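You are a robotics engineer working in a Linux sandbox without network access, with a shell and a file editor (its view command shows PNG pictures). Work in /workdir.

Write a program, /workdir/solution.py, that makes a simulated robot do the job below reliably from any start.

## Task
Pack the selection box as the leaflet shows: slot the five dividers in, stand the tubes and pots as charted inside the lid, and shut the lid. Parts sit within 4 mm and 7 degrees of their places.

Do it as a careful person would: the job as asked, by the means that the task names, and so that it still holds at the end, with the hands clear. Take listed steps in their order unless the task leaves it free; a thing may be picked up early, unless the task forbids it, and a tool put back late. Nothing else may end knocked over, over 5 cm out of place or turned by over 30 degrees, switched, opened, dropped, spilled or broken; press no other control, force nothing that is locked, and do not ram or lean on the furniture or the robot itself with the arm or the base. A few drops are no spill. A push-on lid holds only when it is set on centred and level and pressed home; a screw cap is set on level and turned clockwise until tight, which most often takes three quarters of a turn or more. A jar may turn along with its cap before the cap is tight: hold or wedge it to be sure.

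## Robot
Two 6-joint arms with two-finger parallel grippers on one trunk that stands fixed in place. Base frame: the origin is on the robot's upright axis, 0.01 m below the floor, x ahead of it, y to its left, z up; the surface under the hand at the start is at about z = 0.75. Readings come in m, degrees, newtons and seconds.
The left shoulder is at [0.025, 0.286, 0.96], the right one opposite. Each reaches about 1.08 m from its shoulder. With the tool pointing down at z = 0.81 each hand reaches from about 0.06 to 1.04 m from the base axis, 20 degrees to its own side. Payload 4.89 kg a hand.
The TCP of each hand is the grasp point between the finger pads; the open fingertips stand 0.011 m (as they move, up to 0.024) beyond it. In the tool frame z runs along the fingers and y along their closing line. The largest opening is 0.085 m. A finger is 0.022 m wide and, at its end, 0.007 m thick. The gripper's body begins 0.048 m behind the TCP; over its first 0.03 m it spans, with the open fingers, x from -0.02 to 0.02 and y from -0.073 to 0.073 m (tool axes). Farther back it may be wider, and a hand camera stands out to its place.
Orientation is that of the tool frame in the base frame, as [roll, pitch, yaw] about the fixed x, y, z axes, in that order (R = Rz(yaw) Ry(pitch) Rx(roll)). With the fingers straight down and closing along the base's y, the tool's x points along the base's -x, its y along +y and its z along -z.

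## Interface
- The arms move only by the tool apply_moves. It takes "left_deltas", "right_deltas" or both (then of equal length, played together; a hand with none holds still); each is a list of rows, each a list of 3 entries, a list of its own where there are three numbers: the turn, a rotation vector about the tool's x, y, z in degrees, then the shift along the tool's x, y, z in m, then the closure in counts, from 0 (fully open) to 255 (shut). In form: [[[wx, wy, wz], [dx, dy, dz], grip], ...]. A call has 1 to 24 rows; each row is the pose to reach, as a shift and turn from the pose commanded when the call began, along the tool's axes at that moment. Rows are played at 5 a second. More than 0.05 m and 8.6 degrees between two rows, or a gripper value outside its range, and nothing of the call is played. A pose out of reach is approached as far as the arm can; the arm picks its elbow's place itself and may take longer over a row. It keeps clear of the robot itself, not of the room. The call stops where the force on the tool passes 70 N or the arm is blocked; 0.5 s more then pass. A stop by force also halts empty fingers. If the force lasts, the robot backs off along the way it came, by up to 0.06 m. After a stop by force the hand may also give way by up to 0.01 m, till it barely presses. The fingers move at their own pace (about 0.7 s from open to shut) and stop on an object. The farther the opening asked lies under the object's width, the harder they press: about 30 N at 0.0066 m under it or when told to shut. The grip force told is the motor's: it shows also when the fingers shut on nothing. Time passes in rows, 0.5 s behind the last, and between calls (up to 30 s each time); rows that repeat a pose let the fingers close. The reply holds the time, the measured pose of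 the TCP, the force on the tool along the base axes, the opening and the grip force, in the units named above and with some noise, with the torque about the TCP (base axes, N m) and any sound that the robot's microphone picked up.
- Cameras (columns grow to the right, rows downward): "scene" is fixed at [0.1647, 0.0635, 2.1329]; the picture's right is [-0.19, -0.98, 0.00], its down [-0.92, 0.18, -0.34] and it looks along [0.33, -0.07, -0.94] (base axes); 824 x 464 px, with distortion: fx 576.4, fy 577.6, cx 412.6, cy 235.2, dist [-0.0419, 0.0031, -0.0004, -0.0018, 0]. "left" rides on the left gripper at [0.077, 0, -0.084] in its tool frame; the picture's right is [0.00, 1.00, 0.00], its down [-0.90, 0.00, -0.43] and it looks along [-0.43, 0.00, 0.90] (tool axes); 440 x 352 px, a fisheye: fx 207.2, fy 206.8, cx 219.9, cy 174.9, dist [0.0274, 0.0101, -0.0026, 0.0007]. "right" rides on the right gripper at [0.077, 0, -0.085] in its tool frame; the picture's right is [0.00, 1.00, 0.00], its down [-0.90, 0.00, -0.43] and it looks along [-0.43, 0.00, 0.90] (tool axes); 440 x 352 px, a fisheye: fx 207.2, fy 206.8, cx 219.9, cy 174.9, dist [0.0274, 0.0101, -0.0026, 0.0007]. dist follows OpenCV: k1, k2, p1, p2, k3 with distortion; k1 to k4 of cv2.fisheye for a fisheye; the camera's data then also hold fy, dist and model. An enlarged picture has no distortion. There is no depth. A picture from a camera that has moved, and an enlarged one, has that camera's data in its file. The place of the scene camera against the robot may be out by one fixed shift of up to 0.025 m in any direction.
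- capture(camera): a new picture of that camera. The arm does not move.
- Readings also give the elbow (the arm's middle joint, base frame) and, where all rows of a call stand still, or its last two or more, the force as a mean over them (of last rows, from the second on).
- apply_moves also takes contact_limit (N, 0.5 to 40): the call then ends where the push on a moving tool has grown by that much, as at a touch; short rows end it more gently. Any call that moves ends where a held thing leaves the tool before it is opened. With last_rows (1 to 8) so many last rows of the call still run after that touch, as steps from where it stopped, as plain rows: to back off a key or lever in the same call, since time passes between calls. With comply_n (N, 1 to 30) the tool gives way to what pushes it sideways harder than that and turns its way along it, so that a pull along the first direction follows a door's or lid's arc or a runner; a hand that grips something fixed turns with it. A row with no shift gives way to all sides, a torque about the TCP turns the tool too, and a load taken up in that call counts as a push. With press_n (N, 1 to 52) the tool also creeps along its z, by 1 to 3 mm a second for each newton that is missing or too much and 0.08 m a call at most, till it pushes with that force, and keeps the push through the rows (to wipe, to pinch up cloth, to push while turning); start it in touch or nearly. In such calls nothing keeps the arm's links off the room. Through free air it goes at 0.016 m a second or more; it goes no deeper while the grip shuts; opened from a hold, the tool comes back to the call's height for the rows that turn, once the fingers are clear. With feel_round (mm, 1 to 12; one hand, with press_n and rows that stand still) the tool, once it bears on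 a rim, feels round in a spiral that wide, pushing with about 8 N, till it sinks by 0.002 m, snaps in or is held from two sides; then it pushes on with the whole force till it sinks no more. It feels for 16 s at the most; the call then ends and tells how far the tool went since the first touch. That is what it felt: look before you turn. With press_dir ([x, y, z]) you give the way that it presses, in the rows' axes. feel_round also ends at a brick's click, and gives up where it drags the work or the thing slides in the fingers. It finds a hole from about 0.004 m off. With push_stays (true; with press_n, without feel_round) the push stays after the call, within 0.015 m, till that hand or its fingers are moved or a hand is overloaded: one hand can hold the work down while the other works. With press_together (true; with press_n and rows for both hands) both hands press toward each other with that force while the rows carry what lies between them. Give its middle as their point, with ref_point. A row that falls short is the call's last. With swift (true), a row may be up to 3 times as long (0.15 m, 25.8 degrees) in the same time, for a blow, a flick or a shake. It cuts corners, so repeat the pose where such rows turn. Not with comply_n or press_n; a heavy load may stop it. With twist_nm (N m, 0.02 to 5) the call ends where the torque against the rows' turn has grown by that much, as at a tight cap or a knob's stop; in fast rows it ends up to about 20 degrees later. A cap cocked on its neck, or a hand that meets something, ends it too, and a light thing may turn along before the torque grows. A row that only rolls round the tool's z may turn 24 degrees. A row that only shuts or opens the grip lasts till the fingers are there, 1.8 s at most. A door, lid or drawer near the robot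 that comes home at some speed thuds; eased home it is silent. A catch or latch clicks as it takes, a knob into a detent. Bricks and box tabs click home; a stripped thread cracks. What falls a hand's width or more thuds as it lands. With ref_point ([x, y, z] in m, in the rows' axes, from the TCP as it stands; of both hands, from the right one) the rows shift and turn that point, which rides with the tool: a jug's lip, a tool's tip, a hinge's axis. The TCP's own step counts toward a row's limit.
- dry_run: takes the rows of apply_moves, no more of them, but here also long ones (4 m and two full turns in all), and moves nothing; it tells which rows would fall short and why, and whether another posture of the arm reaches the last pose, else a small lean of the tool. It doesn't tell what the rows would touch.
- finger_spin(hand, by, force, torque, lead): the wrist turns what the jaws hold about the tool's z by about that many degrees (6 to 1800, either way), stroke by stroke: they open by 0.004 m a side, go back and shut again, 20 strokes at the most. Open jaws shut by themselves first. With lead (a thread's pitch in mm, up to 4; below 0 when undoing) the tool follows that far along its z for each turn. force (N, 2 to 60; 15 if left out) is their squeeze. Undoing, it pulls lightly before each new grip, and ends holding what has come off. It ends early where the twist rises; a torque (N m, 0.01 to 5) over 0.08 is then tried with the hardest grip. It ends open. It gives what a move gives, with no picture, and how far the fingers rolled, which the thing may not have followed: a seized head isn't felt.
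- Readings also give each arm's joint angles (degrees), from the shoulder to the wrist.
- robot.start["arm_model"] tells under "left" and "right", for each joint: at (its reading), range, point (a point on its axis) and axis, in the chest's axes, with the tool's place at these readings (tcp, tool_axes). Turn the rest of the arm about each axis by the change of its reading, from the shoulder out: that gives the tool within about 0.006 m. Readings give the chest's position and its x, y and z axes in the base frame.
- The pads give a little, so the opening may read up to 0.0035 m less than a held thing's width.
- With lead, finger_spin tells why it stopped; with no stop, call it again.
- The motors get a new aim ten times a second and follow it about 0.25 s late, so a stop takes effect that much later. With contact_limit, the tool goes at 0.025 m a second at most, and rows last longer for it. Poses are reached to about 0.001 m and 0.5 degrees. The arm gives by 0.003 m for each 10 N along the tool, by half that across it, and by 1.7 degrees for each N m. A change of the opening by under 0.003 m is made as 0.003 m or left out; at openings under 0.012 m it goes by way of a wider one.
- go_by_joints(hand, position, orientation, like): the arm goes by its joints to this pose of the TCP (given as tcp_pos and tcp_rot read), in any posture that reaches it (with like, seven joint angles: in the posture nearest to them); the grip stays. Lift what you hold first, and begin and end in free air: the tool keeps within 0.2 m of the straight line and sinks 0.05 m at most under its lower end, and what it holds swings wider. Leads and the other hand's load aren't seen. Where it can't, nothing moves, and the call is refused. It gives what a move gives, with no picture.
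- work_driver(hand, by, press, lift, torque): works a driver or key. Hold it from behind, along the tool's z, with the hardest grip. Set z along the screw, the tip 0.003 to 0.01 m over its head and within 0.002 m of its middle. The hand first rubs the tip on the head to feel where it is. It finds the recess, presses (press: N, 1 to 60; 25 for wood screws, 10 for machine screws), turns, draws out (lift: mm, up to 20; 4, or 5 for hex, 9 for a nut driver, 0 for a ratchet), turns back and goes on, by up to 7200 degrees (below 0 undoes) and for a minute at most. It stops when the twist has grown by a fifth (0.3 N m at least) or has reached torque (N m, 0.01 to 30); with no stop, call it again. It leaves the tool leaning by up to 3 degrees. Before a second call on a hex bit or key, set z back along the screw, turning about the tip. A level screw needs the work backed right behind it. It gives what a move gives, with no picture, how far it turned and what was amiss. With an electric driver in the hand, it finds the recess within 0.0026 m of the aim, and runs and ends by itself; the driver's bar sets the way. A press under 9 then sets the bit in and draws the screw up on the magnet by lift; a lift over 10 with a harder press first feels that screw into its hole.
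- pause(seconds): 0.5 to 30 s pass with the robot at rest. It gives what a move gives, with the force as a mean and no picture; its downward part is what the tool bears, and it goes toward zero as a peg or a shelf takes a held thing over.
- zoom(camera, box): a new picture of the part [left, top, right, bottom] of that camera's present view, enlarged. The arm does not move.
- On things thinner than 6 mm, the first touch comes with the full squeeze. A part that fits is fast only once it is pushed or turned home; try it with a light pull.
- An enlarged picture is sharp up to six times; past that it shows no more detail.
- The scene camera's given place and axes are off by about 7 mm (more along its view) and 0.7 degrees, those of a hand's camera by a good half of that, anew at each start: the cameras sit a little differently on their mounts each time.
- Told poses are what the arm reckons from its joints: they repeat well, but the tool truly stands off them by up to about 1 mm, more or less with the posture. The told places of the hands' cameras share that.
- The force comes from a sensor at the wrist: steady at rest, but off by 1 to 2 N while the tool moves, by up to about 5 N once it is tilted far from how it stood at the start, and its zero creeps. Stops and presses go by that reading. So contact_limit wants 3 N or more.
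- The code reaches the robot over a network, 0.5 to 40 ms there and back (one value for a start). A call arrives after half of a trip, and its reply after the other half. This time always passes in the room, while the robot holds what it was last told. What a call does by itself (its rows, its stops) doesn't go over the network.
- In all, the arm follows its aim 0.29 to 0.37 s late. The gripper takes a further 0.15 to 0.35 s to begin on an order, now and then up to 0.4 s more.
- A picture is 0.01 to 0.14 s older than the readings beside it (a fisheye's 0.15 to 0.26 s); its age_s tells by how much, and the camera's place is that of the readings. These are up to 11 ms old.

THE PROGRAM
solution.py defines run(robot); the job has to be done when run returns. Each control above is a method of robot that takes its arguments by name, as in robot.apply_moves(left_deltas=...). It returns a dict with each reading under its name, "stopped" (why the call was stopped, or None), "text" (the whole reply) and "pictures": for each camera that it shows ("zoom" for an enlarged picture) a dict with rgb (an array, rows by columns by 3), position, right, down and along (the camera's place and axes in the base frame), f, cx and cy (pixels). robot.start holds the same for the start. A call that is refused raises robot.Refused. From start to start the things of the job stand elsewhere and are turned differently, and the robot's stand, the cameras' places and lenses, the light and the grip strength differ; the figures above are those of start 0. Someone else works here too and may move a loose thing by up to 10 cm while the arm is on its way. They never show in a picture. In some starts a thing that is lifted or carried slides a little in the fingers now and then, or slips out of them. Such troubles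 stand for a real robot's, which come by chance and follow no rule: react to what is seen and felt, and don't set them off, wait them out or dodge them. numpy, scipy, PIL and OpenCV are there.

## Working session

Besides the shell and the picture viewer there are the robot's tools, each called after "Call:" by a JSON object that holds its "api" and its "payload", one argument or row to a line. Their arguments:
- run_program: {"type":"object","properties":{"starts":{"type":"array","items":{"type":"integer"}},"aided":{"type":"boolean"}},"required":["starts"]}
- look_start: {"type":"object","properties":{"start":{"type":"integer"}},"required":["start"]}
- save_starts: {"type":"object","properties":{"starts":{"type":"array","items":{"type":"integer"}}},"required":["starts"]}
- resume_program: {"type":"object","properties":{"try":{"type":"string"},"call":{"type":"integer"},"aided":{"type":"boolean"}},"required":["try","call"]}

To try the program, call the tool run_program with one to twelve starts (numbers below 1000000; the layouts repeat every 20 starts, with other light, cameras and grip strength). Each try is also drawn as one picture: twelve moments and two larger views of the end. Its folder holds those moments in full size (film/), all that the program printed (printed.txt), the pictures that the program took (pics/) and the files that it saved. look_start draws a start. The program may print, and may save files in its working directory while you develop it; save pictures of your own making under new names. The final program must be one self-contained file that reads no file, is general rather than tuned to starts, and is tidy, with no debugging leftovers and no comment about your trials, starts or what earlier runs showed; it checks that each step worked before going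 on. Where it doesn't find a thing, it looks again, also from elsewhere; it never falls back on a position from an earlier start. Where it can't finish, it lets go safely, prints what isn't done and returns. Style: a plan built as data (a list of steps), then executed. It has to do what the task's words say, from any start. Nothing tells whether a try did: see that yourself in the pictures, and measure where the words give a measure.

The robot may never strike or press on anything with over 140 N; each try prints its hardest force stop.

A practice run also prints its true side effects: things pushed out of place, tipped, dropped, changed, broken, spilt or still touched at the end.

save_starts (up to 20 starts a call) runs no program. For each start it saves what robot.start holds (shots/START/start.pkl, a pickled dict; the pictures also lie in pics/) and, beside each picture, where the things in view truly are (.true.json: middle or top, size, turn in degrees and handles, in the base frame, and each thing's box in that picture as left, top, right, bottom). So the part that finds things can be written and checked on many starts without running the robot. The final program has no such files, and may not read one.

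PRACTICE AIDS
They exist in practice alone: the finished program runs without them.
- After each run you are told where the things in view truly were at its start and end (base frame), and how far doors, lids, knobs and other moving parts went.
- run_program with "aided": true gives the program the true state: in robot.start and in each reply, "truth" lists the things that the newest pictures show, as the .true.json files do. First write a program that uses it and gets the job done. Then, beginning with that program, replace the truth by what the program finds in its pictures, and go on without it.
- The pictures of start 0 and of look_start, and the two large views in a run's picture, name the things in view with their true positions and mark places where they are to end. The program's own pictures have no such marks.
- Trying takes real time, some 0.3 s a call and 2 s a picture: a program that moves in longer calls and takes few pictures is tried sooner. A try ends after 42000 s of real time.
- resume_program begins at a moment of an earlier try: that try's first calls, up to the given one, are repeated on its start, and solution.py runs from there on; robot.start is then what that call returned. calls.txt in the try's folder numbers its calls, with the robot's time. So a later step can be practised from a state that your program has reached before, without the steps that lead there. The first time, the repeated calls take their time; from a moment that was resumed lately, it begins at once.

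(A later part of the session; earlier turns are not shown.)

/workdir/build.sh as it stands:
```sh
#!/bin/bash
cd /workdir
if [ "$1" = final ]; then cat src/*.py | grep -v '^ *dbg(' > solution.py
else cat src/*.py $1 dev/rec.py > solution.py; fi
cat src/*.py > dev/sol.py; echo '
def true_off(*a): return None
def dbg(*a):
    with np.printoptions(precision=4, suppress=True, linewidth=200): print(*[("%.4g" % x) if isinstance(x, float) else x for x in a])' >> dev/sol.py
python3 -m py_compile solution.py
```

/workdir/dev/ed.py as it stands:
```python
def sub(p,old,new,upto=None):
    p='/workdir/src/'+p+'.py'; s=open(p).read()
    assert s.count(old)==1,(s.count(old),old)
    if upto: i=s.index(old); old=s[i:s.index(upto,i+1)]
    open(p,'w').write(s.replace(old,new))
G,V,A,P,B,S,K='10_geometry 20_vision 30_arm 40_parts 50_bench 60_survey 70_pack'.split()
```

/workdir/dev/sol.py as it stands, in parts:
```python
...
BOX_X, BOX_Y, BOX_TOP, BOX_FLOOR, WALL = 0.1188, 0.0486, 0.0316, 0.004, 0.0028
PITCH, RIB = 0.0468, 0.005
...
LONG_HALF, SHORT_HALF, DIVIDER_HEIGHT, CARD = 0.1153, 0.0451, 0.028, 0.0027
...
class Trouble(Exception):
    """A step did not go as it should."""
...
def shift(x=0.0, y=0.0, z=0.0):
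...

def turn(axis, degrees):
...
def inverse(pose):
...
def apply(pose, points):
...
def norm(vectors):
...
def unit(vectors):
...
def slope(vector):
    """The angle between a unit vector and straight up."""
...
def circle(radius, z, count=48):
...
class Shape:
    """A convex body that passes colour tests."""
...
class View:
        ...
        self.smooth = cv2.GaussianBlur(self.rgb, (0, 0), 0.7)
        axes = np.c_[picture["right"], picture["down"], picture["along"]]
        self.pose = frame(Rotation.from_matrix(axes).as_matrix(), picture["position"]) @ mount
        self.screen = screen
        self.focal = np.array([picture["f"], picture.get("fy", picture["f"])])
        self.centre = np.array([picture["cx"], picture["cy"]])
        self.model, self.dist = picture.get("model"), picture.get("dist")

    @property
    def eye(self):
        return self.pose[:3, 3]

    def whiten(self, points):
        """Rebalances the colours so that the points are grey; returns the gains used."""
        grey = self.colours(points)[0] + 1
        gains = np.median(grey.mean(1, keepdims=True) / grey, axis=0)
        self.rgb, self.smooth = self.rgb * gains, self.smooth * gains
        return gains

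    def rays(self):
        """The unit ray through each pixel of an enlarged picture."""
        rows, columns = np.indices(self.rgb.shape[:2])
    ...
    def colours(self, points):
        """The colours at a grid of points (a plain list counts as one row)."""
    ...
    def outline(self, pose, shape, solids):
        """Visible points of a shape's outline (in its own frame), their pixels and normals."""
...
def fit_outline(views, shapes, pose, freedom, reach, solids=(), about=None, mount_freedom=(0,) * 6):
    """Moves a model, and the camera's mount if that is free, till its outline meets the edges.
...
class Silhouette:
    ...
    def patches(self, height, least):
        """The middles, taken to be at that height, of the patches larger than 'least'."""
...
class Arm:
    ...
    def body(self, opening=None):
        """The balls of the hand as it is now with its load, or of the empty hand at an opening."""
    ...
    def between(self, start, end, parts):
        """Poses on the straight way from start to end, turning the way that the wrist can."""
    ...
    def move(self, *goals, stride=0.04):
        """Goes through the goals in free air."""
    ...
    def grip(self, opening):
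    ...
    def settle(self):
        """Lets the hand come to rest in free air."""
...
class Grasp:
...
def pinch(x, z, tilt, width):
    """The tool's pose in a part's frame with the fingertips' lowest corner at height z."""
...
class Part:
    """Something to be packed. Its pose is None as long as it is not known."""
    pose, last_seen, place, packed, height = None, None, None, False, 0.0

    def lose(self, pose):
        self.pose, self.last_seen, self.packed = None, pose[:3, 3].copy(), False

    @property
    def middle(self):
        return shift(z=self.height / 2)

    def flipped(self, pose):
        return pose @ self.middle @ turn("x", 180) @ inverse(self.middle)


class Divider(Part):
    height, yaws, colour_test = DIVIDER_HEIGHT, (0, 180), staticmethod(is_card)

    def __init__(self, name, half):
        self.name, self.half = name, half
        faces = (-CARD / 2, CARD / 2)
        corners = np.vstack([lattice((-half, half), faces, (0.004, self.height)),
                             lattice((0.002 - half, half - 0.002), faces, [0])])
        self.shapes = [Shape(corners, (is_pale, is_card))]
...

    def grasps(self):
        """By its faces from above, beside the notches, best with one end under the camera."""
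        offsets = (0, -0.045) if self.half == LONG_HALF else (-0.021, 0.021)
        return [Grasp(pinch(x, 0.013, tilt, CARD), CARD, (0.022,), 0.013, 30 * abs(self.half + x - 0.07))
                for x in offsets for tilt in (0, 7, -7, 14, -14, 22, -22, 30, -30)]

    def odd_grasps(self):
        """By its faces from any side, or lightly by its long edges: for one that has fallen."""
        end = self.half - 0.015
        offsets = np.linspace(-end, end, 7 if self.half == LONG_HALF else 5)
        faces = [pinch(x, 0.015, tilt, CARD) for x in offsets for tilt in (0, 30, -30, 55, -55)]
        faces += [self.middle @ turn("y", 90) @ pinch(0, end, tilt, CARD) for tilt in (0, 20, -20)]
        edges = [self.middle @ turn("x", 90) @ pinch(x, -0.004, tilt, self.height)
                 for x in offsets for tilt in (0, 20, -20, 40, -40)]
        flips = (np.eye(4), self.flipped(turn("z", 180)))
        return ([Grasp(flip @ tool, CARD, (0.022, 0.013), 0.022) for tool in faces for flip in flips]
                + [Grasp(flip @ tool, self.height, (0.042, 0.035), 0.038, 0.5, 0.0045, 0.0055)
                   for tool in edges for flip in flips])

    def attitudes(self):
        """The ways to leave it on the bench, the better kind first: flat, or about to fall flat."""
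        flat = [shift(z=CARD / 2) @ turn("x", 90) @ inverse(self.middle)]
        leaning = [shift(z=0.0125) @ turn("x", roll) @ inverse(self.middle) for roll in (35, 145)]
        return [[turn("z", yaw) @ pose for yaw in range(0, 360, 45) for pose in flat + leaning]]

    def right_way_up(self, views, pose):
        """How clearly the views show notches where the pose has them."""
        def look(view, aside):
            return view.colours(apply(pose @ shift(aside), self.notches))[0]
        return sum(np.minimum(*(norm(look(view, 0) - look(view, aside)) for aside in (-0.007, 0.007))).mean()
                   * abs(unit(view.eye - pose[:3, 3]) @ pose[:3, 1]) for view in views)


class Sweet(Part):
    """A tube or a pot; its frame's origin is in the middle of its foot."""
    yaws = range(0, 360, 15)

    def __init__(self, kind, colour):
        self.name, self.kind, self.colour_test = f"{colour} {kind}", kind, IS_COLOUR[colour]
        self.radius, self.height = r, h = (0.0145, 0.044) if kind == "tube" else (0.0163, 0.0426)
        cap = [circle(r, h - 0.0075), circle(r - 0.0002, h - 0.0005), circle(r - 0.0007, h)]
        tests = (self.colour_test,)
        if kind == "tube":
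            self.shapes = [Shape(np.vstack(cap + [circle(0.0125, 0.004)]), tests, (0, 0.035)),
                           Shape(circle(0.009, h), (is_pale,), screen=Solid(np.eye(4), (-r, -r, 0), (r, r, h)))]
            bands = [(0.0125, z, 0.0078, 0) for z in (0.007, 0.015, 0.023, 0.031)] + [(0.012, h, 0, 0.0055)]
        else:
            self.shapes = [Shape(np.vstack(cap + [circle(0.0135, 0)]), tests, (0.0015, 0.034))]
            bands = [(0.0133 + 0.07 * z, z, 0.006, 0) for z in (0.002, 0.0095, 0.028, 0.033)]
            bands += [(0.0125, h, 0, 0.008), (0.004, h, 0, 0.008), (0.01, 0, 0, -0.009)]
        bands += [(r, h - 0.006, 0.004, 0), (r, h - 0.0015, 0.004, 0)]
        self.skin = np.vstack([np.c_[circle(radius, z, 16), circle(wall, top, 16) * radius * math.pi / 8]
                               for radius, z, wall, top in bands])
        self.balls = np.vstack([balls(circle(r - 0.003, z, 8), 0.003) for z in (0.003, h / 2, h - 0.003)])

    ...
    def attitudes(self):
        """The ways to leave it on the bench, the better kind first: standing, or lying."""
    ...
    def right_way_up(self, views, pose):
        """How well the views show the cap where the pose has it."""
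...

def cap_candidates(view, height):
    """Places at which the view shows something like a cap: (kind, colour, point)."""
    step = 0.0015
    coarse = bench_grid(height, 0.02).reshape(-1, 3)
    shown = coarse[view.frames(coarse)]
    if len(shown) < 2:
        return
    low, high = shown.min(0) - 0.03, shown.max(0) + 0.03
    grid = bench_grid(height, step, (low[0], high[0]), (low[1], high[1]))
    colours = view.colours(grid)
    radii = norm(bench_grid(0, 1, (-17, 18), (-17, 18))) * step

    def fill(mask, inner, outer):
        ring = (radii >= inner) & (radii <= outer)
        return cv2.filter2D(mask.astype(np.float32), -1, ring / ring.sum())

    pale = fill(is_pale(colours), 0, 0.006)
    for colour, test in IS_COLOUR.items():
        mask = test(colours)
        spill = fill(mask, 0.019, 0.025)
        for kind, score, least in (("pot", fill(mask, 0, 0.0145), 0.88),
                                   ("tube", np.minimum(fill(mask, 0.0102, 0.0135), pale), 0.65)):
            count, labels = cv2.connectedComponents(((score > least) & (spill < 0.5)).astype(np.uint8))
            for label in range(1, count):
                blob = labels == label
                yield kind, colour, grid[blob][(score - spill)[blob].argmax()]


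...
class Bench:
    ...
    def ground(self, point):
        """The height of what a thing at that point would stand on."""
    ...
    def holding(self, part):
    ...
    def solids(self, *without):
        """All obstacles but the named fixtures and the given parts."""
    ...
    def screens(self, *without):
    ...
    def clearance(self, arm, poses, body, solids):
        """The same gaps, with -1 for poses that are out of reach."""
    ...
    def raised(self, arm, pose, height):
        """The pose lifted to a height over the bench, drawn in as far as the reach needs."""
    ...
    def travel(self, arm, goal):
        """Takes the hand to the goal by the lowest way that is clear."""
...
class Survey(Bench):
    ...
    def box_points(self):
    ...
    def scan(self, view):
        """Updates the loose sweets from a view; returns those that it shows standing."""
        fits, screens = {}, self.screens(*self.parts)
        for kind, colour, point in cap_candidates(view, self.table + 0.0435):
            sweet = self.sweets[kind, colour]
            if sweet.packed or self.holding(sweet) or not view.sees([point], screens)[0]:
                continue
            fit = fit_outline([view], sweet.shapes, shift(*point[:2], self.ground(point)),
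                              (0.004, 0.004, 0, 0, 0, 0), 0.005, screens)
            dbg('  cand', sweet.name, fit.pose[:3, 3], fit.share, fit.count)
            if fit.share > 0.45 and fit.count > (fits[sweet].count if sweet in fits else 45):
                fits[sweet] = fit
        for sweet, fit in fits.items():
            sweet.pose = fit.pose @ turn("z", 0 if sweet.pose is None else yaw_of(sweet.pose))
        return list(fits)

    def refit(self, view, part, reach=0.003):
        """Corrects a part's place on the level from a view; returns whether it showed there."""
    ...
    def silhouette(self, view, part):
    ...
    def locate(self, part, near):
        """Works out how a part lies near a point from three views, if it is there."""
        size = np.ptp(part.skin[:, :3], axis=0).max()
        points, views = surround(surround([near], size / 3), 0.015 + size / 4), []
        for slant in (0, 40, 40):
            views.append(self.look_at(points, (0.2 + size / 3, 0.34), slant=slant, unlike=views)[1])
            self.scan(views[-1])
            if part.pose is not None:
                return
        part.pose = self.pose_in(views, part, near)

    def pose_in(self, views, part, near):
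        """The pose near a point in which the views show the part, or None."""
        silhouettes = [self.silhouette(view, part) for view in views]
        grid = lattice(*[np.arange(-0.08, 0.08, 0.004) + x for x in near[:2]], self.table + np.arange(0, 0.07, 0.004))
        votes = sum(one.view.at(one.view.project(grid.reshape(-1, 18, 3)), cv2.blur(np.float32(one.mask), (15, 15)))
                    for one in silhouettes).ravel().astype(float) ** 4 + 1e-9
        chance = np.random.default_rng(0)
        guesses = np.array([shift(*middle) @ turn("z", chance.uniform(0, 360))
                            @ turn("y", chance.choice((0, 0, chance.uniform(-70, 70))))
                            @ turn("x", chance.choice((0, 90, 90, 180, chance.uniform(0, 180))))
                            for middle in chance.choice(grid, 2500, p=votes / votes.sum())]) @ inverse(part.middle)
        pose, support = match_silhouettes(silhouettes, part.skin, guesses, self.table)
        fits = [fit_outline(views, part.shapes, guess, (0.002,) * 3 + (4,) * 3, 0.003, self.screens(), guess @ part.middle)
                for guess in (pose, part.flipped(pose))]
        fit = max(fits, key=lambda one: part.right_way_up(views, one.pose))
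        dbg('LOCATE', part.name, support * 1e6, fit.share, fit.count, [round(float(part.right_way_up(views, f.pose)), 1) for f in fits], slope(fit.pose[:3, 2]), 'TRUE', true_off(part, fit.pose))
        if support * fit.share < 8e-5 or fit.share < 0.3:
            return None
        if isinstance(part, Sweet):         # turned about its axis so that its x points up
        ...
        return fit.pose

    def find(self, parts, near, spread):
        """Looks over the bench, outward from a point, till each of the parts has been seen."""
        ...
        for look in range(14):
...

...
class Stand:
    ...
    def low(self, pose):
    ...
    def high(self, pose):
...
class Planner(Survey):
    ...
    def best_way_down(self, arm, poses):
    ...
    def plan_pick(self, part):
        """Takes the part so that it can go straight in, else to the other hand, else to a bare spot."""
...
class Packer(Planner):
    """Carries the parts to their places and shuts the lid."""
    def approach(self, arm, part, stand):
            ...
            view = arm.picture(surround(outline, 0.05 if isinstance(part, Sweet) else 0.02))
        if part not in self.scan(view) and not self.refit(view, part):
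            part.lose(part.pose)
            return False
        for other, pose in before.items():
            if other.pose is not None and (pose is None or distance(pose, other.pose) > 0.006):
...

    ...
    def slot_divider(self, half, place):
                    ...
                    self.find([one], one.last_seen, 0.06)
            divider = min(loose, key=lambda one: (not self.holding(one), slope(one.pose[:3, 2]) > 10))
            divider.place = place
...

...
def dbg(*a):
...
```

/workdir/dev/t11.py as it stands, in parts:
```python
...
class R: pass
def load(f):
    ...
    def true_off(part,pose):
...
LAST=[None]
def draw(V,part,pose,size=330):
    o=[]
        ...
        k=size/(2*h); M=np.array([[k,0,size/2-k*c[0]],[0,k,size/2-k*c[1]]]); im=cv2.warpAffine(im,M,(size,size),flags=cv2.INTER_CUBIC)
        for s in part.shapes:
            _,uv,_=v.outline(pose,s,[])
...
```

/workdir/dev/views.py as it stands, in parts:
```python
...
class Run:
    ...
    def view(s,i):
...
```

View /tmp/m.png

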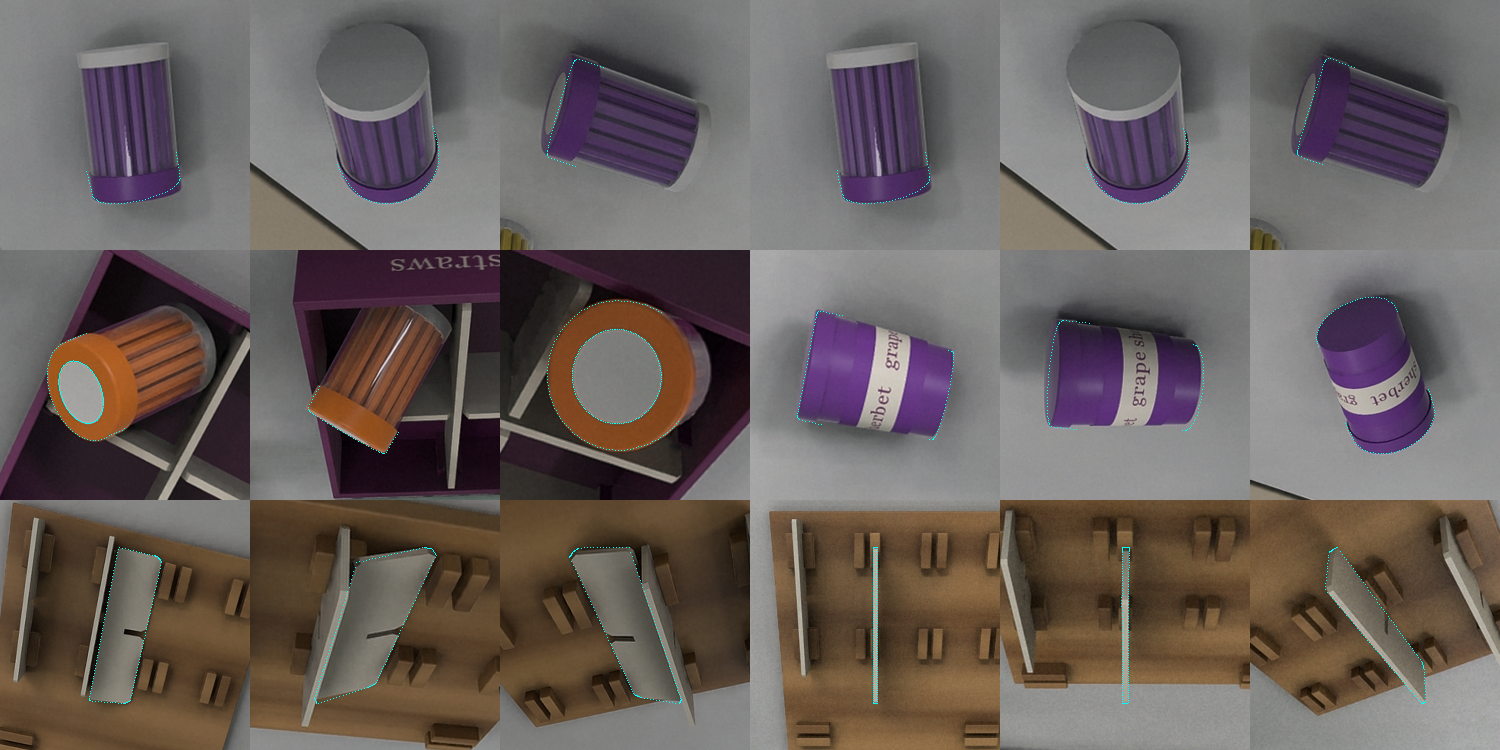

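```bash
cd /workdir && python3 - <<'EOF'
import sys; sys.path.insert(0,'dev')
from ed import *
sub(P,'''    pose, last_seen, place, packed, height = None, None, None, False, 0.0
''','''    pose, last_seen, place, packed, height = None, None, None, False, 0.0
    shapes, flanks = [], []     # what shows of it from above, and what else when it has fallen
''')
sub(P,'''            bands = [(0.0125, z, 0.0078, 0)''','''            self.flanks = [Shape(np.vstack([circle(0.0124, 0.004), circle(0.0124, 0.036)]), tests, (0.032, h))]
            bands = [(0.0125, z, 0.0078, 0)''')
sub(P,'''            bands = [(0.0133 + 0.07 * z''','''            self.flanks = [Shape(np.vstack([circle(0.0133, 0), circle(0.0157, 0.034)]), tests, (0.013, h))]
            bands = [(0.0133 + 0.07 * z''')
sub(S,'''        fits = [fit_outline(views, part.shapes, guess, (0.002,) * 3 + (4,) * 3, 0.003, self.screens(), guess @ part.middle)
                for guess in (pose, part.flipped(pose))]
''','''
        def refined(guess):
            return max((fit_outline(views, part.shapes + part.flanks, skewed, (0.002,) * 3 + (8,) * 3, 0.004,
                                    self.screens(), guess @ part.middle) for skewed in part.skews(guess)),
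                       key=lambda one: one.count)
        fits = [refined(guess) for guess in (pose, part.flipped(pose))]
''')
sub(P,'''    def flipped(self, pose):
        return pose @ self.middle @ turn("x", 180) @ inverse(self.middle)
''','''    def flipped(self, pose):
        return pose @ self.middle @ turn("x", 180) @ inverse(self.middle)

    def skews(self, pose):
        """The pose and some a little askew, which fill much the same silhouettes."""
        turns = [np.eye(4)] + [turn(axis, degrees) for axis in "xy" for degrees in (-12, 12)]
        return [pose @ self.middle @ one @ inverse(self.middle) for one in turns]
''')
sub(P,'''        edges = [self.middle @ turn("x", 90) @ pinch(x, -0.004, tilt, self.height)''','''        grasps = [Grasp(tool, CARD, (0.022, 0.013), 0.022) for tool in faces]
        for roll, x, tilt in itertools.product((0, 20, -20), offsets, (0, 20, -20, 40, -40)):
            width, depth = abs(turn("z", roll)[:2, :2]) @ (self.height, CARD)
            tool = self.middle @ turn("x", 90 + roll) @ pinch(x, -0.0027 - depth / 2, tilt, width)
            grasps.append(Grasp(tool, width, (0.042, 0.035), 0.038, 0.5 + abs(roll) / 10, 0.0045, 0.0055))
        return [replace(grasp, tool=flip @ grasp.tool)
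                for grasp in grasps for flip in (np.eye(4), self.flipped(turn("z", 180)))]

''',upto='    def attitudes(self):\n        """The ways to leave it on the bench, the better kind first: flat')
sub(P,'''        def look(view, aside):''','''        def contrast(view, x):
            left, middle, right = (view.colours(apply(pose @ shift(x + aside), self.notches))[0]
                                   for aside in (-0.007, 0, 0.007))
            return np.minimum(norm(middle - left), norm(middle - right)).mean()
        return sum(max(contrast(view, x) for x in np.linspace(-0.0024, 0.0024, 7))
                   * abs(unit(view.eye - pose[:3, 3]) @ pose[:3, 1]) for view in views)


''',upto='class Sweet(Part):')
sub(S,'''            self.scan(views[-1])
            if part.pose is not None:
                return
        part.pose = self.pose_in(views, part, near)''','''            self.scan(views[-1])
        part.pose = self.pose_in(views, part, near)''')
sub(S,'''self.screens(), guess @ part.middle) for skewed''','''self.screens(part), guess @ part.middle) for skewed''')
sub(K,'''            part.lose(part.pose)
            return False
        for other, pose in before''','''            middle = outline.mean(0)
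            part.lose(part.pose)
            if (norm(self.silhouette(view, part).patches(middle[2], 1.5e-4) - middle) < 0.03).any():
                self.locate(part, middle)
            return False
        for other, pose in before''')
EOF
./build.sh; sed -i 's/for s in part.shapes:/for s in part.shapes+part.flanks:/' dev/t11.py; F=$(ls runs/01[345]*/locate*.pkl); (python3 dev/t11.py $(echo "$F" | awk 'NR%2') > /tmp/a.txt & python3 dev/t11.py $(echo "$F" | awk 'NR%2==0') > /tmp/b.txt; wait; cat /tmp/a.txt /tmp/b.txt | paste - - | sort | cut -c6- | sed 's/LOCATE//; s/locate//; s/.pkl//')
```

```text
013_start101/109  green pot 648 0.6353 223 [136.0, 134.0] 0.7152 TRUE [ 0.5  0.3 -0.7] tilt 0	   -> True
013_start108/104  long divider 1812 0.6311 260 [57.1, 4.6] 4.096 TRUE [ 1.1  0.1 -2.3] tilt 5	   -> True
013_start108/144  long divider 2190 0.6473 268 [3.1, 61.4] 4.645 TRUE [-1.8 -1.4 -2.1] tilt 5	   -> True
013_start108/177  long divider 1864 0.8164 329 [52.0, 2.5] 5.395 TRUE [-0.8 -1.4 -1.3] tilt 5	   -> True
013_start111/287  yellow tube 403.2 0.2313 226 [113.0, 176.0] 3.87 TRUE [-0.5 -3.9  3.1] tilt 180	   -> False
013_start111/335  yellow tube 352.9 0.2006 197 [111.0, 133.0] 5.742 TRUE [-2.  -2.6  3. ] tilt 180	   -> False
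013_start111/371  yellow tube 120.8 0.1754 90 [76.0, 38.0] 163.3 TRUE [ 440.3 -190.9  -64.1] tilt 180	   -> False
013_start111/425  yellow tube 126.4 0.1922 99 [81.0, 39.0] 161.1 TRUE [ 199.3 -443.5   36. ] tilt 180	   -> False
013_start119/187  green tube 462.4 0.415 276 [158.0, 70.0] 89.76 TRUE [-2.3 -0.  -0.6] tilt 89	   -> True
013_start119/248  green tube 449.5 0.4444 296 [170.0, 64.0] 89.36 TRUE [-2.3 -0.7 -0.6] tilt 89	   -> True
013_start119/309  green tube 434.2 0.4108 274 [160.0, 76.0] 91.89 TRUE [-2.1 -1.9 -0.2] tilt 89	   -> True
014_start101/96  green pot 638.2 0.6618 229 [155.0, 133.0] 1.067 TRUE [ 0.5  0.5 -0.6] tilt 0	   -> True
015_start0/146  short divider 837.2 0.8434 307 [98.1, 7.6] 0.1188 TRUE [-0.8 -0.8 -0.7] tilt 0	   -> True
015_start0/327  orange pot 918 0.8834 447 [268.0, 175.0] 85.22 TRUE [-0.3 -0.4  0.1] tilt 86	   -> True
015_start12/135  short divider 1453 0.766 288 [3.3, 274.9] 65.07 TRUE [1.1 0.4 0.3] tilt 70	   -> True
015_start12/179  short divider 797.6 0.6208 298 [1.7, 53.6] 2.511 TRUE [-0.4 -1.   0.5] tilt 0	   -> True
015_start2/85  long divider 2357 0.6458 310 [34.4, 5.9] 3.558 TRUE [-0.3  0.4  1.7] tilt 0	   -> True
015_start4/379  purple pot 882.9 0.8712 433 [256.0, 154.0] 85.56 TRUE [-0.3  0.4 -0.1] tilt 86	   -> True
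015_start5/101  long divider 2144 0.7349 352 [4.6, 94.6] 13.37 TRUE [-0.5  0.1  0.1] tilt 14	   -> True
015_start5/150  short divider 737.1 0.6833 328 [19.3, 1.0] 0.5234 TRUE [ 0.   0.3 -0.8] tilt 1	   -> True
015_start5/216  short divider 697 0.8708 418 [1.5, 20.2] 0.8695 TRUE [-0.9 -0.2 -0.5] tilt 0	   -> True
015_start5/268  short divider 897.8 0.5042 242 [5.2, 44.0] 1.567 TRUE [ 0.1 -1.1 -0.3] tilt 0	   -> True
015_start9/104  long divider 2442 0.8341 387 [4.4, 89.8] 8.308 TRUE [-0.4 -0.6 -0.7] tilt 8	   -> True
015_start9/191  short divider 440.8 0.8562 411 [1.2, 23.8] 0.1845 TRUE [ 1.5 -0.6 -0.3] tilt 0	   -> True
015_start9/276  purple tube 605.5 0.4453 224 [101.0, 58.0] 88.96 TRUE [-0.6  1.2 -0.2] tilt 89	   -> True
015_start9/291  purple tube 601 0.4644 235 [116.0, 62.0] 90.58 TRUE [ 0.  -1.3  0.1] tilt 89	   -> True
015_start9/306  purple tube 602.5 0.4495 227 [100.0, 60.0] 90.97 TRUE [-0.6 -1.4  0.4] tilt 89	   -> True
015_start9/321  purple tube 598.7 0.4802 243 [110.0, 54.0] 90.5 TRUE [-0.5 -1.4  0.1] tilt 89	   -> True
015_start9/336  purple tube 575.4 0.4436 295 [215.0, 46.0] 90.09 TRUE [-0.4 -0.6 -0.2] tilt 89	   -> True
015_start9/413  orange tube 726.7 0.8143 627 [520.0, 71.0] 45.34 TRUE [-0.6 -0.4  0.1] tilt 45	   -> True
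015_start9/558  purple pot 819 0.7635 381 [184.0, 139.0] 85.14 TRUE [ 0.8 -1.   0.8] tilt 86	   -> True
015_start9/80  long divider 1424 0.5729 275 [5.9, 37.8] 0.7323 TRUE [-1.   0.8  1.4] tilt 1	   -> True
```

```bash
cd /workdir && cat > dev/t7.py <<'EOF'
from t11 import *
rows=[]
for f in sys.argv[1:]:
    p,V,part,D=load(f); got=[]
    _m=sol.match_silhouettes
    def m(s,*a): r=_m(s,*a); got[:]=[s,*r]; return r
    sol.match_silhouettes=m; d=sol.dbg; sol.dbg=lambda *a:None; p.pose_in(V,part,D['near']); sol.match_silhouettes=_m; sol.dbg=d
    pickle.dump(got[1],open('/tmp/sil_%s.pkl'%f.replace('/','_'),'wb'))
    print(f[5:],part.name,'%.0f'%slope(got[1][:3,2]),sol.true_off(part,got[1]))
    rows.append(draw(V,part,LAST[0],400))
cv2.imwrite('/tmp/m.png',np.vstack(rows[:2])[...,::-1])
EOF
SW="runs/013_start119/locate187.pkl runs/015_start9/locate291.pkl runs/013_start101/locate109.pkl $(ls runs/013_start111/locate*.pkl) runs/013_start119/locate248.pkl runs/013_start119/locate309.pkl runs/014_start101/locate96.pkl runs/015_start0/locate327.pkl runs/015_start4/locate379.pkl $(ls runs/015_start9/locate{276,306,321,336,413,558}.pkl)"; echo $SW > /tmp/sw; python3 dev/t7.py $SW
```

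```text
013_start119/locate187.pkl green tube 89 [-1.2 -0.1  0.2] tilt 89
015_start9/locate291.pkl purple tube 91 [-0.7 -1.   0.6] tilt 89
013_start101/locate109.pkl green pot 5 [ 0.  -0.1 -1.5] tilt 0
013_start111/locate287.pkl yellow tube 178 [0.4 0.3 0.9] tilt 180
013_start111/locate335.pkl yellow tube 177 [0.3 0.4 1. ] tilt 180
013_start111/locate371.pkl yellow tube 151 [ 438.3 -210.4   20.7] tilt 180
013_start111/locate425.pkl yellow tube 150 [ 185.9 -425.5  154.6] tilt 180
013_start119/locate248.pkl green tube 90 [-1.  -0.7 -0.2] tilt 89
013_start119/locate309.pkl green tube 89 [-0.9 -0.5 -0.1] tilt 89
014_start101/locate96.pkl green pot 4 [-0.1 -0.2 -1.3] tilt 0
015_start0/locate327.pkl orange pot 86 [-0.2 -0.4  0.1] tilt 86
015_start4/locate379.pkl purple pot 85 [-0.3  0.3 -0.2] tilt 86
015_start9/locate276.pkl purple tube 91 [-0.7  1.2  0.3] tilt 89
015_start9/locate306.pkl purple tube 91 [-1.1 -1.1  0.8] tilt 89
015_start9/locate321.pkl purple tube 91 [-1.2 -0.6  0.5] tilt 89
015_start9/locate336.pkl purple tube 90 [-0.5 -0.8  0.2] tilt 89
015_start9/locate413.pkl orange tube 47 [-1.1  0.6  0.8] tilt 45
015_start9/locate558.pkl purple pot 86 [ 0.9 -0.9  1.4] tilt 86
```

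View /tmp/m.png

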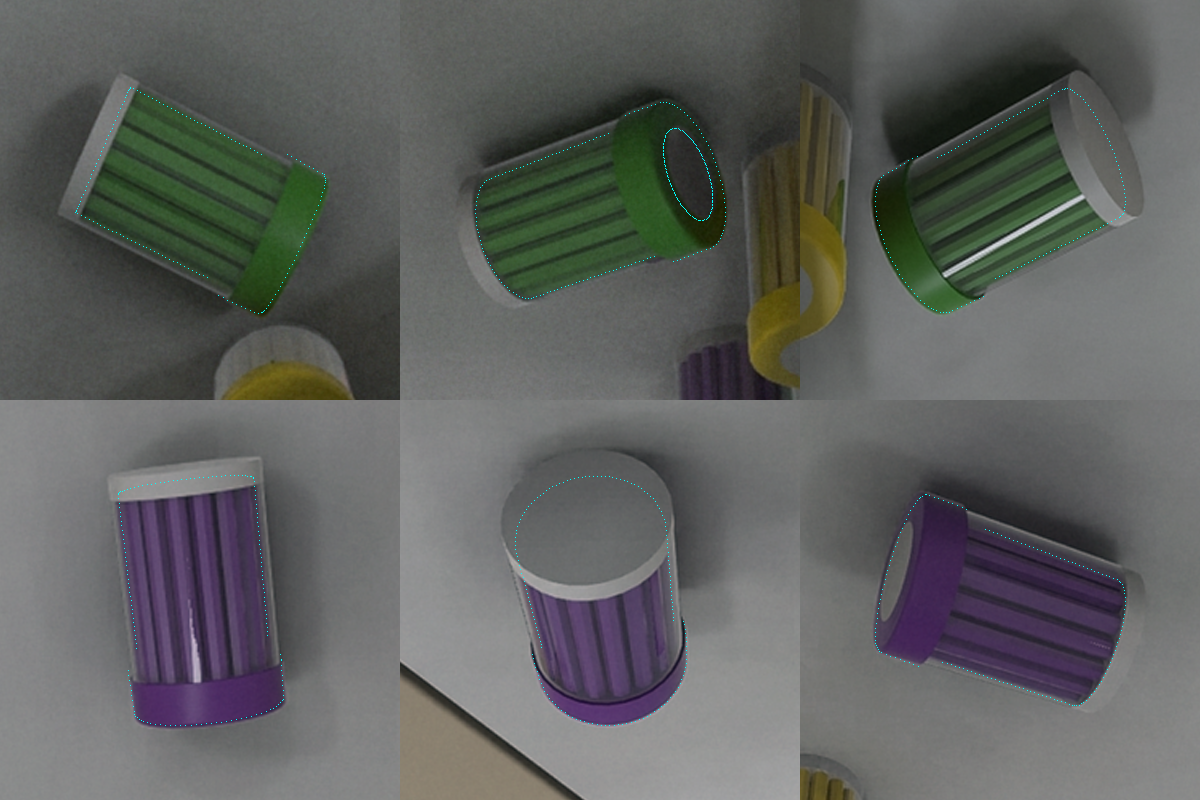

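```bash
cd /workdir && python3 - <<'EOF'
import sys; sys.path.insert(0,'dev')
from ed import *
sub(P,'''    shapes, flanks = [], []     # what shows of it from above, and what else when it has fallen
''','')
sub(P,'''            self.flanks = [Shape(np.vstack([circle(0.0124, 0.004), circle(0.0124, 0.036)]), tests, (0.032, h))]
''','')
sub(P,'''            self.flanks = [Shape(np.vstack([circle(0.0133, 0), circle(0.0157, 0.034)]), tests, (0.013, h))]
''','')
sub(P,'''
    def flipped(self, pose):''','\n\n',upto='class Divider(Part)')
sub(P,'''    def grasps(self):
        """By its faces from above''','''    def flipped(self, pose):
        return pose @ self.middle @ turn("x", 180) @ inverse(self.middle)

    def grasps(self):
        """By its faces from above''')
sub(P,'''    def right_way_up(self, views, pose):
        """How clearly''','''    def confirm(self, views, pose, screens):
        """Its pose as its edges and notches show it, near the one given; or None."""
        fit = max((fit_outline(views, self.shapes, guess, (0.002,) * 3 + (4,) * 3, 0.003, screens, guess @ self.middle)
                   for guess in (pose, self.flipped(pose))), key=lambda one: self.notched(views, one.pose))
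        dbg('confirm', fit.share, fit.count)
        return fit.pose if fit.share > 0.4 else None

    def notched(self, views, pose):
        """How clearly''')
sub(P,'''    def right_way_up(self, views, pose):
        """How well''','''    def confirm(self, views, pose, screens):
        """The pose, turned so that its x points up, if the cap's edge shows there; or None."""
        fit = fit_outline(views, self.shapes[:1], pose, (0.001,) * 3 + (0,) * 3, 0.002, screens)
        dbg('confirm', fit.share, fit.count)
        return pose @ turn("z", math.degrees(math.atan2(pose[2, 1], pose[2, 0]))) if fit.share > 0.25 else None


''',upto='def cap_candidates')
sub(P,'(r, r, h)))]','(r, r, h + 0.0007)))]')
sub(S,'''
        def refined(guess):''','''        dbg('LOCATE', part.name, support * 1e6, slope(pose[:3, 2]), 'TRUE', true_off(part, pose))
        least = 1e-4 if self.ground(pose[:3, 3]) > self.table else 2e-4     # in the box it is half hidden
        return part.confirm(views, pose, self.screens(part)) if support > least else None

''',upto='    def find(self, parts')
EOF
./build.sh; sed -i 's/for s in part.shapes+part.flanks:/for s in part.shapes:/' dev/t11.py;  python3 dev/t11.py $(cat /tmp/sw) | paste - - - | cut -c6- | sed 's/LOCATE//; s/locate//; s/.pkl//'
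cat > dev/t7.py <<'EOF'
from t11 import *
import time
p,V,part,D=load('runs/015_start12/locate135.pkl'); part.pose=p.pose_in(V,part,D['near'])
p.landmarks=np.array([x.pose[:2,3] for x in p.parts if x.pose is not None]+list(p.box_points()[:,:2]))
for k,d in enumerate([d for d in p.dividers[1:] if d is not part]): d.pose=p.box@shift((k-1.5)*PITCH,0,BOX_FLOOR)@turn('z',90)
part.place=shift(1.5*PITCH,0,BOX_FLOOR)@turn('z',90); t=time.time()
a,g,st=p.plan_pick(part); print(a.name,g.width,g.cost,st.cost,slope(-st.low(part.pose)[:3,2]),time.time()-t)
EOF
python3 dev/t7.py
```

```text
013_start119/187  green tube 462.4 89.48 TRUE [-1.2 -0.1  0.2] tilt 89	confirm 0.5455 96	   -> True
015_start9/291  purple tube 601 90.99 TRUE [-0.7 -1.   0.6] tilt 89	confirm 0.6167 111	   -> True
013_start101/109  green pot 648 5.007 TRUE [ 0.  -0.1 -1.5] tilt 0	confirm 0.5047 108	   -> True
013_start111/287  yellow tube 403.2 177.7 TRUE [0.4 0.3 0.9] tilt 180	confirm 0.5692 111	   -> True
013_start111/335  yellow tube 352.9 176.8 TRUE [0.3 0.4 1. ] tilt 180	confirm 0.6276 123	   -> True
013_start111/371  yellow tube 120.8 150.9 TRUE [ 438.3 -210.4   20.7] tilt 180	   -> False	runs/013_start111/locate425.pkl LOCATE yellow tube 126.4 149.8 TRUE [ 185.9 -425.5  154.6] tilt 180
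 False	runs/013_start119/248  green tube 449.5 89.67 TRUE [-1.  -0.7 -0.2] tilt 89	confirm 0.5843 104
 True	runs/013_start119/309  green tube 434.2 89.1 TRUE [-0.9 -0.5 -0.1] tilt 89	confirm 0.5138 93
 True	runs/014_start101/96  green pot 638.2 4.433 TRUE [-0.1 -0.2 -1.3] tilt 0	confirm 0.5187 111
 True	runs/015_start0/327  orange pot 918 86.21 TRUE [-0.2 -0.4  0.1] tilt 86	confirm 0.8993 268
 True	runs/015_start4/379  purple pot 882.9 85.25 TRUE [-0.3  0.3 -0.2] tilt 86	confirm 0.8532 250
 True	runs/015_start9/276  purple tube 605.5 91.18 TRUE [-0.7  1.2  0.3] tilt 89	confirm 0.5531 99
 True	runs/015_start9/306  purple tube 602.5 91.06 TRUE [-1.1 -1.1  0.8] tilt 89	confirm 0.5778 104
 True	runs/015_start9/321  purple tube 598.7 90.98 TRUE [-1.2 -0.6  0.5] tilt 89	confirm 0.6333 114
 True	runs/015_start9/336  purple tube 575.4 90.25 TRUE [-0.5 -0.8  0.2] tilt 89	confirm 0.6944 125
 True	runs/015_start9/413  orange tube 726.7 46.64 TRUE [-1.1  0.6  0.8] tilt 45	confirm 0.7702 181
 True	runs/015_start9/558  purple pot 819 85.71 TRUE [ 0.9 -0.9  1.4] tilt 86	confirm 0.5959 174
 True		
LOCATE short divider 1453 117.6 TRUE [ 1.5  1.8 -2.3] tilt 70
confirm 0.766 288
left 0.027234847768984743 2.5 1.74662483680003 20.536829261840897 1.3367211818695068
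```

```bash
cd /workdir && python3 - <<'EOF'
import sys; sys.path.insert(0,'dev')
from ed import *
sub(P,'''    @property
    def middle(self):''','''    @property
    def fallen(self):
        return self.pose is not None and slope(self.pose[:3, 2]) > 10

    @property
    def middle(self):''')
sub(S,'''            if sweet.packed or self.holding(sweet) or not view''','''            if sweet.packed or sweet.fallen or self.holding(sweet) or not view''')
sub(K,'''and not self.refit(view, part):
            middle''','''and not self.refit(view, part) and not part.fallen:
            middle''')
sub(K,'''(not self.holding(one), slope(one.pose[:3, 2]) > 10)''','''(not self.holding(one), one.fallen)''')
EOF
cat > dev/e5.py <<'EOF'


# dev: drops parts on purpose to exercise the recovery
_take = Packer.take; _seen = set(); _rng = [None]
def _dropping_take(s, part):
    arm = _take(s, part)
    if _rng[0] is None: _rng[0] = np.random.default_rng(int(abs(s.table) * 1e7) % 100000)
    if part not in _seen:
        _seen.add(part)
        if _rng[0].random() < (0.4 if isinstance(part, Divider) else 0.3):
            how = _rng[0].random()
            way = s.best_way_down(arm, [s.box @ part.place])
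            if how < 0.65 and way:
                goal = way[0].high(s.box @ part.place); k = _rng[0].uniform(0.2, 1.0) ** 0.6
                mid = arm.between(arm.aim, goal, [k])[0] @ turn('x', _rng[0].normal() * 12)
                for h in (0.11, 0.15, 0.2, 0.25):
                    q = s.raised(arm, mid, h)
                    if s.clearance(arm, [q], arm.body(), s.solids())[0] > 0.015:
                        s.travel(arm, q); break
            else:
                q = shift(*_rng[0].normal(size=2) * 0.004) @ arm.aim @ turn('y', _rng[0].normal() * 8) @ turn('x', _rng[0].normal() * 10)
                if s.clearance(arm, [q], arm.body(), s.solids())[0] > 0.003: arm.move(q)
            dbg('DROP', part.name, how, arm.pose[:3, 3])
            pose = arm.load_pose; arm.load = None; arm.grip(arm.width + 0.02); part.lose(pose); arm.settle()
            raise Trouble('let go')
    return arm
Packer.take = _dropping_take
print = lambda *a, _p=print: None if 'let go' in a[0] else _p(a[0][:150])
EOF
./build.sh dev/e5.py
```

```text
(no output)
```

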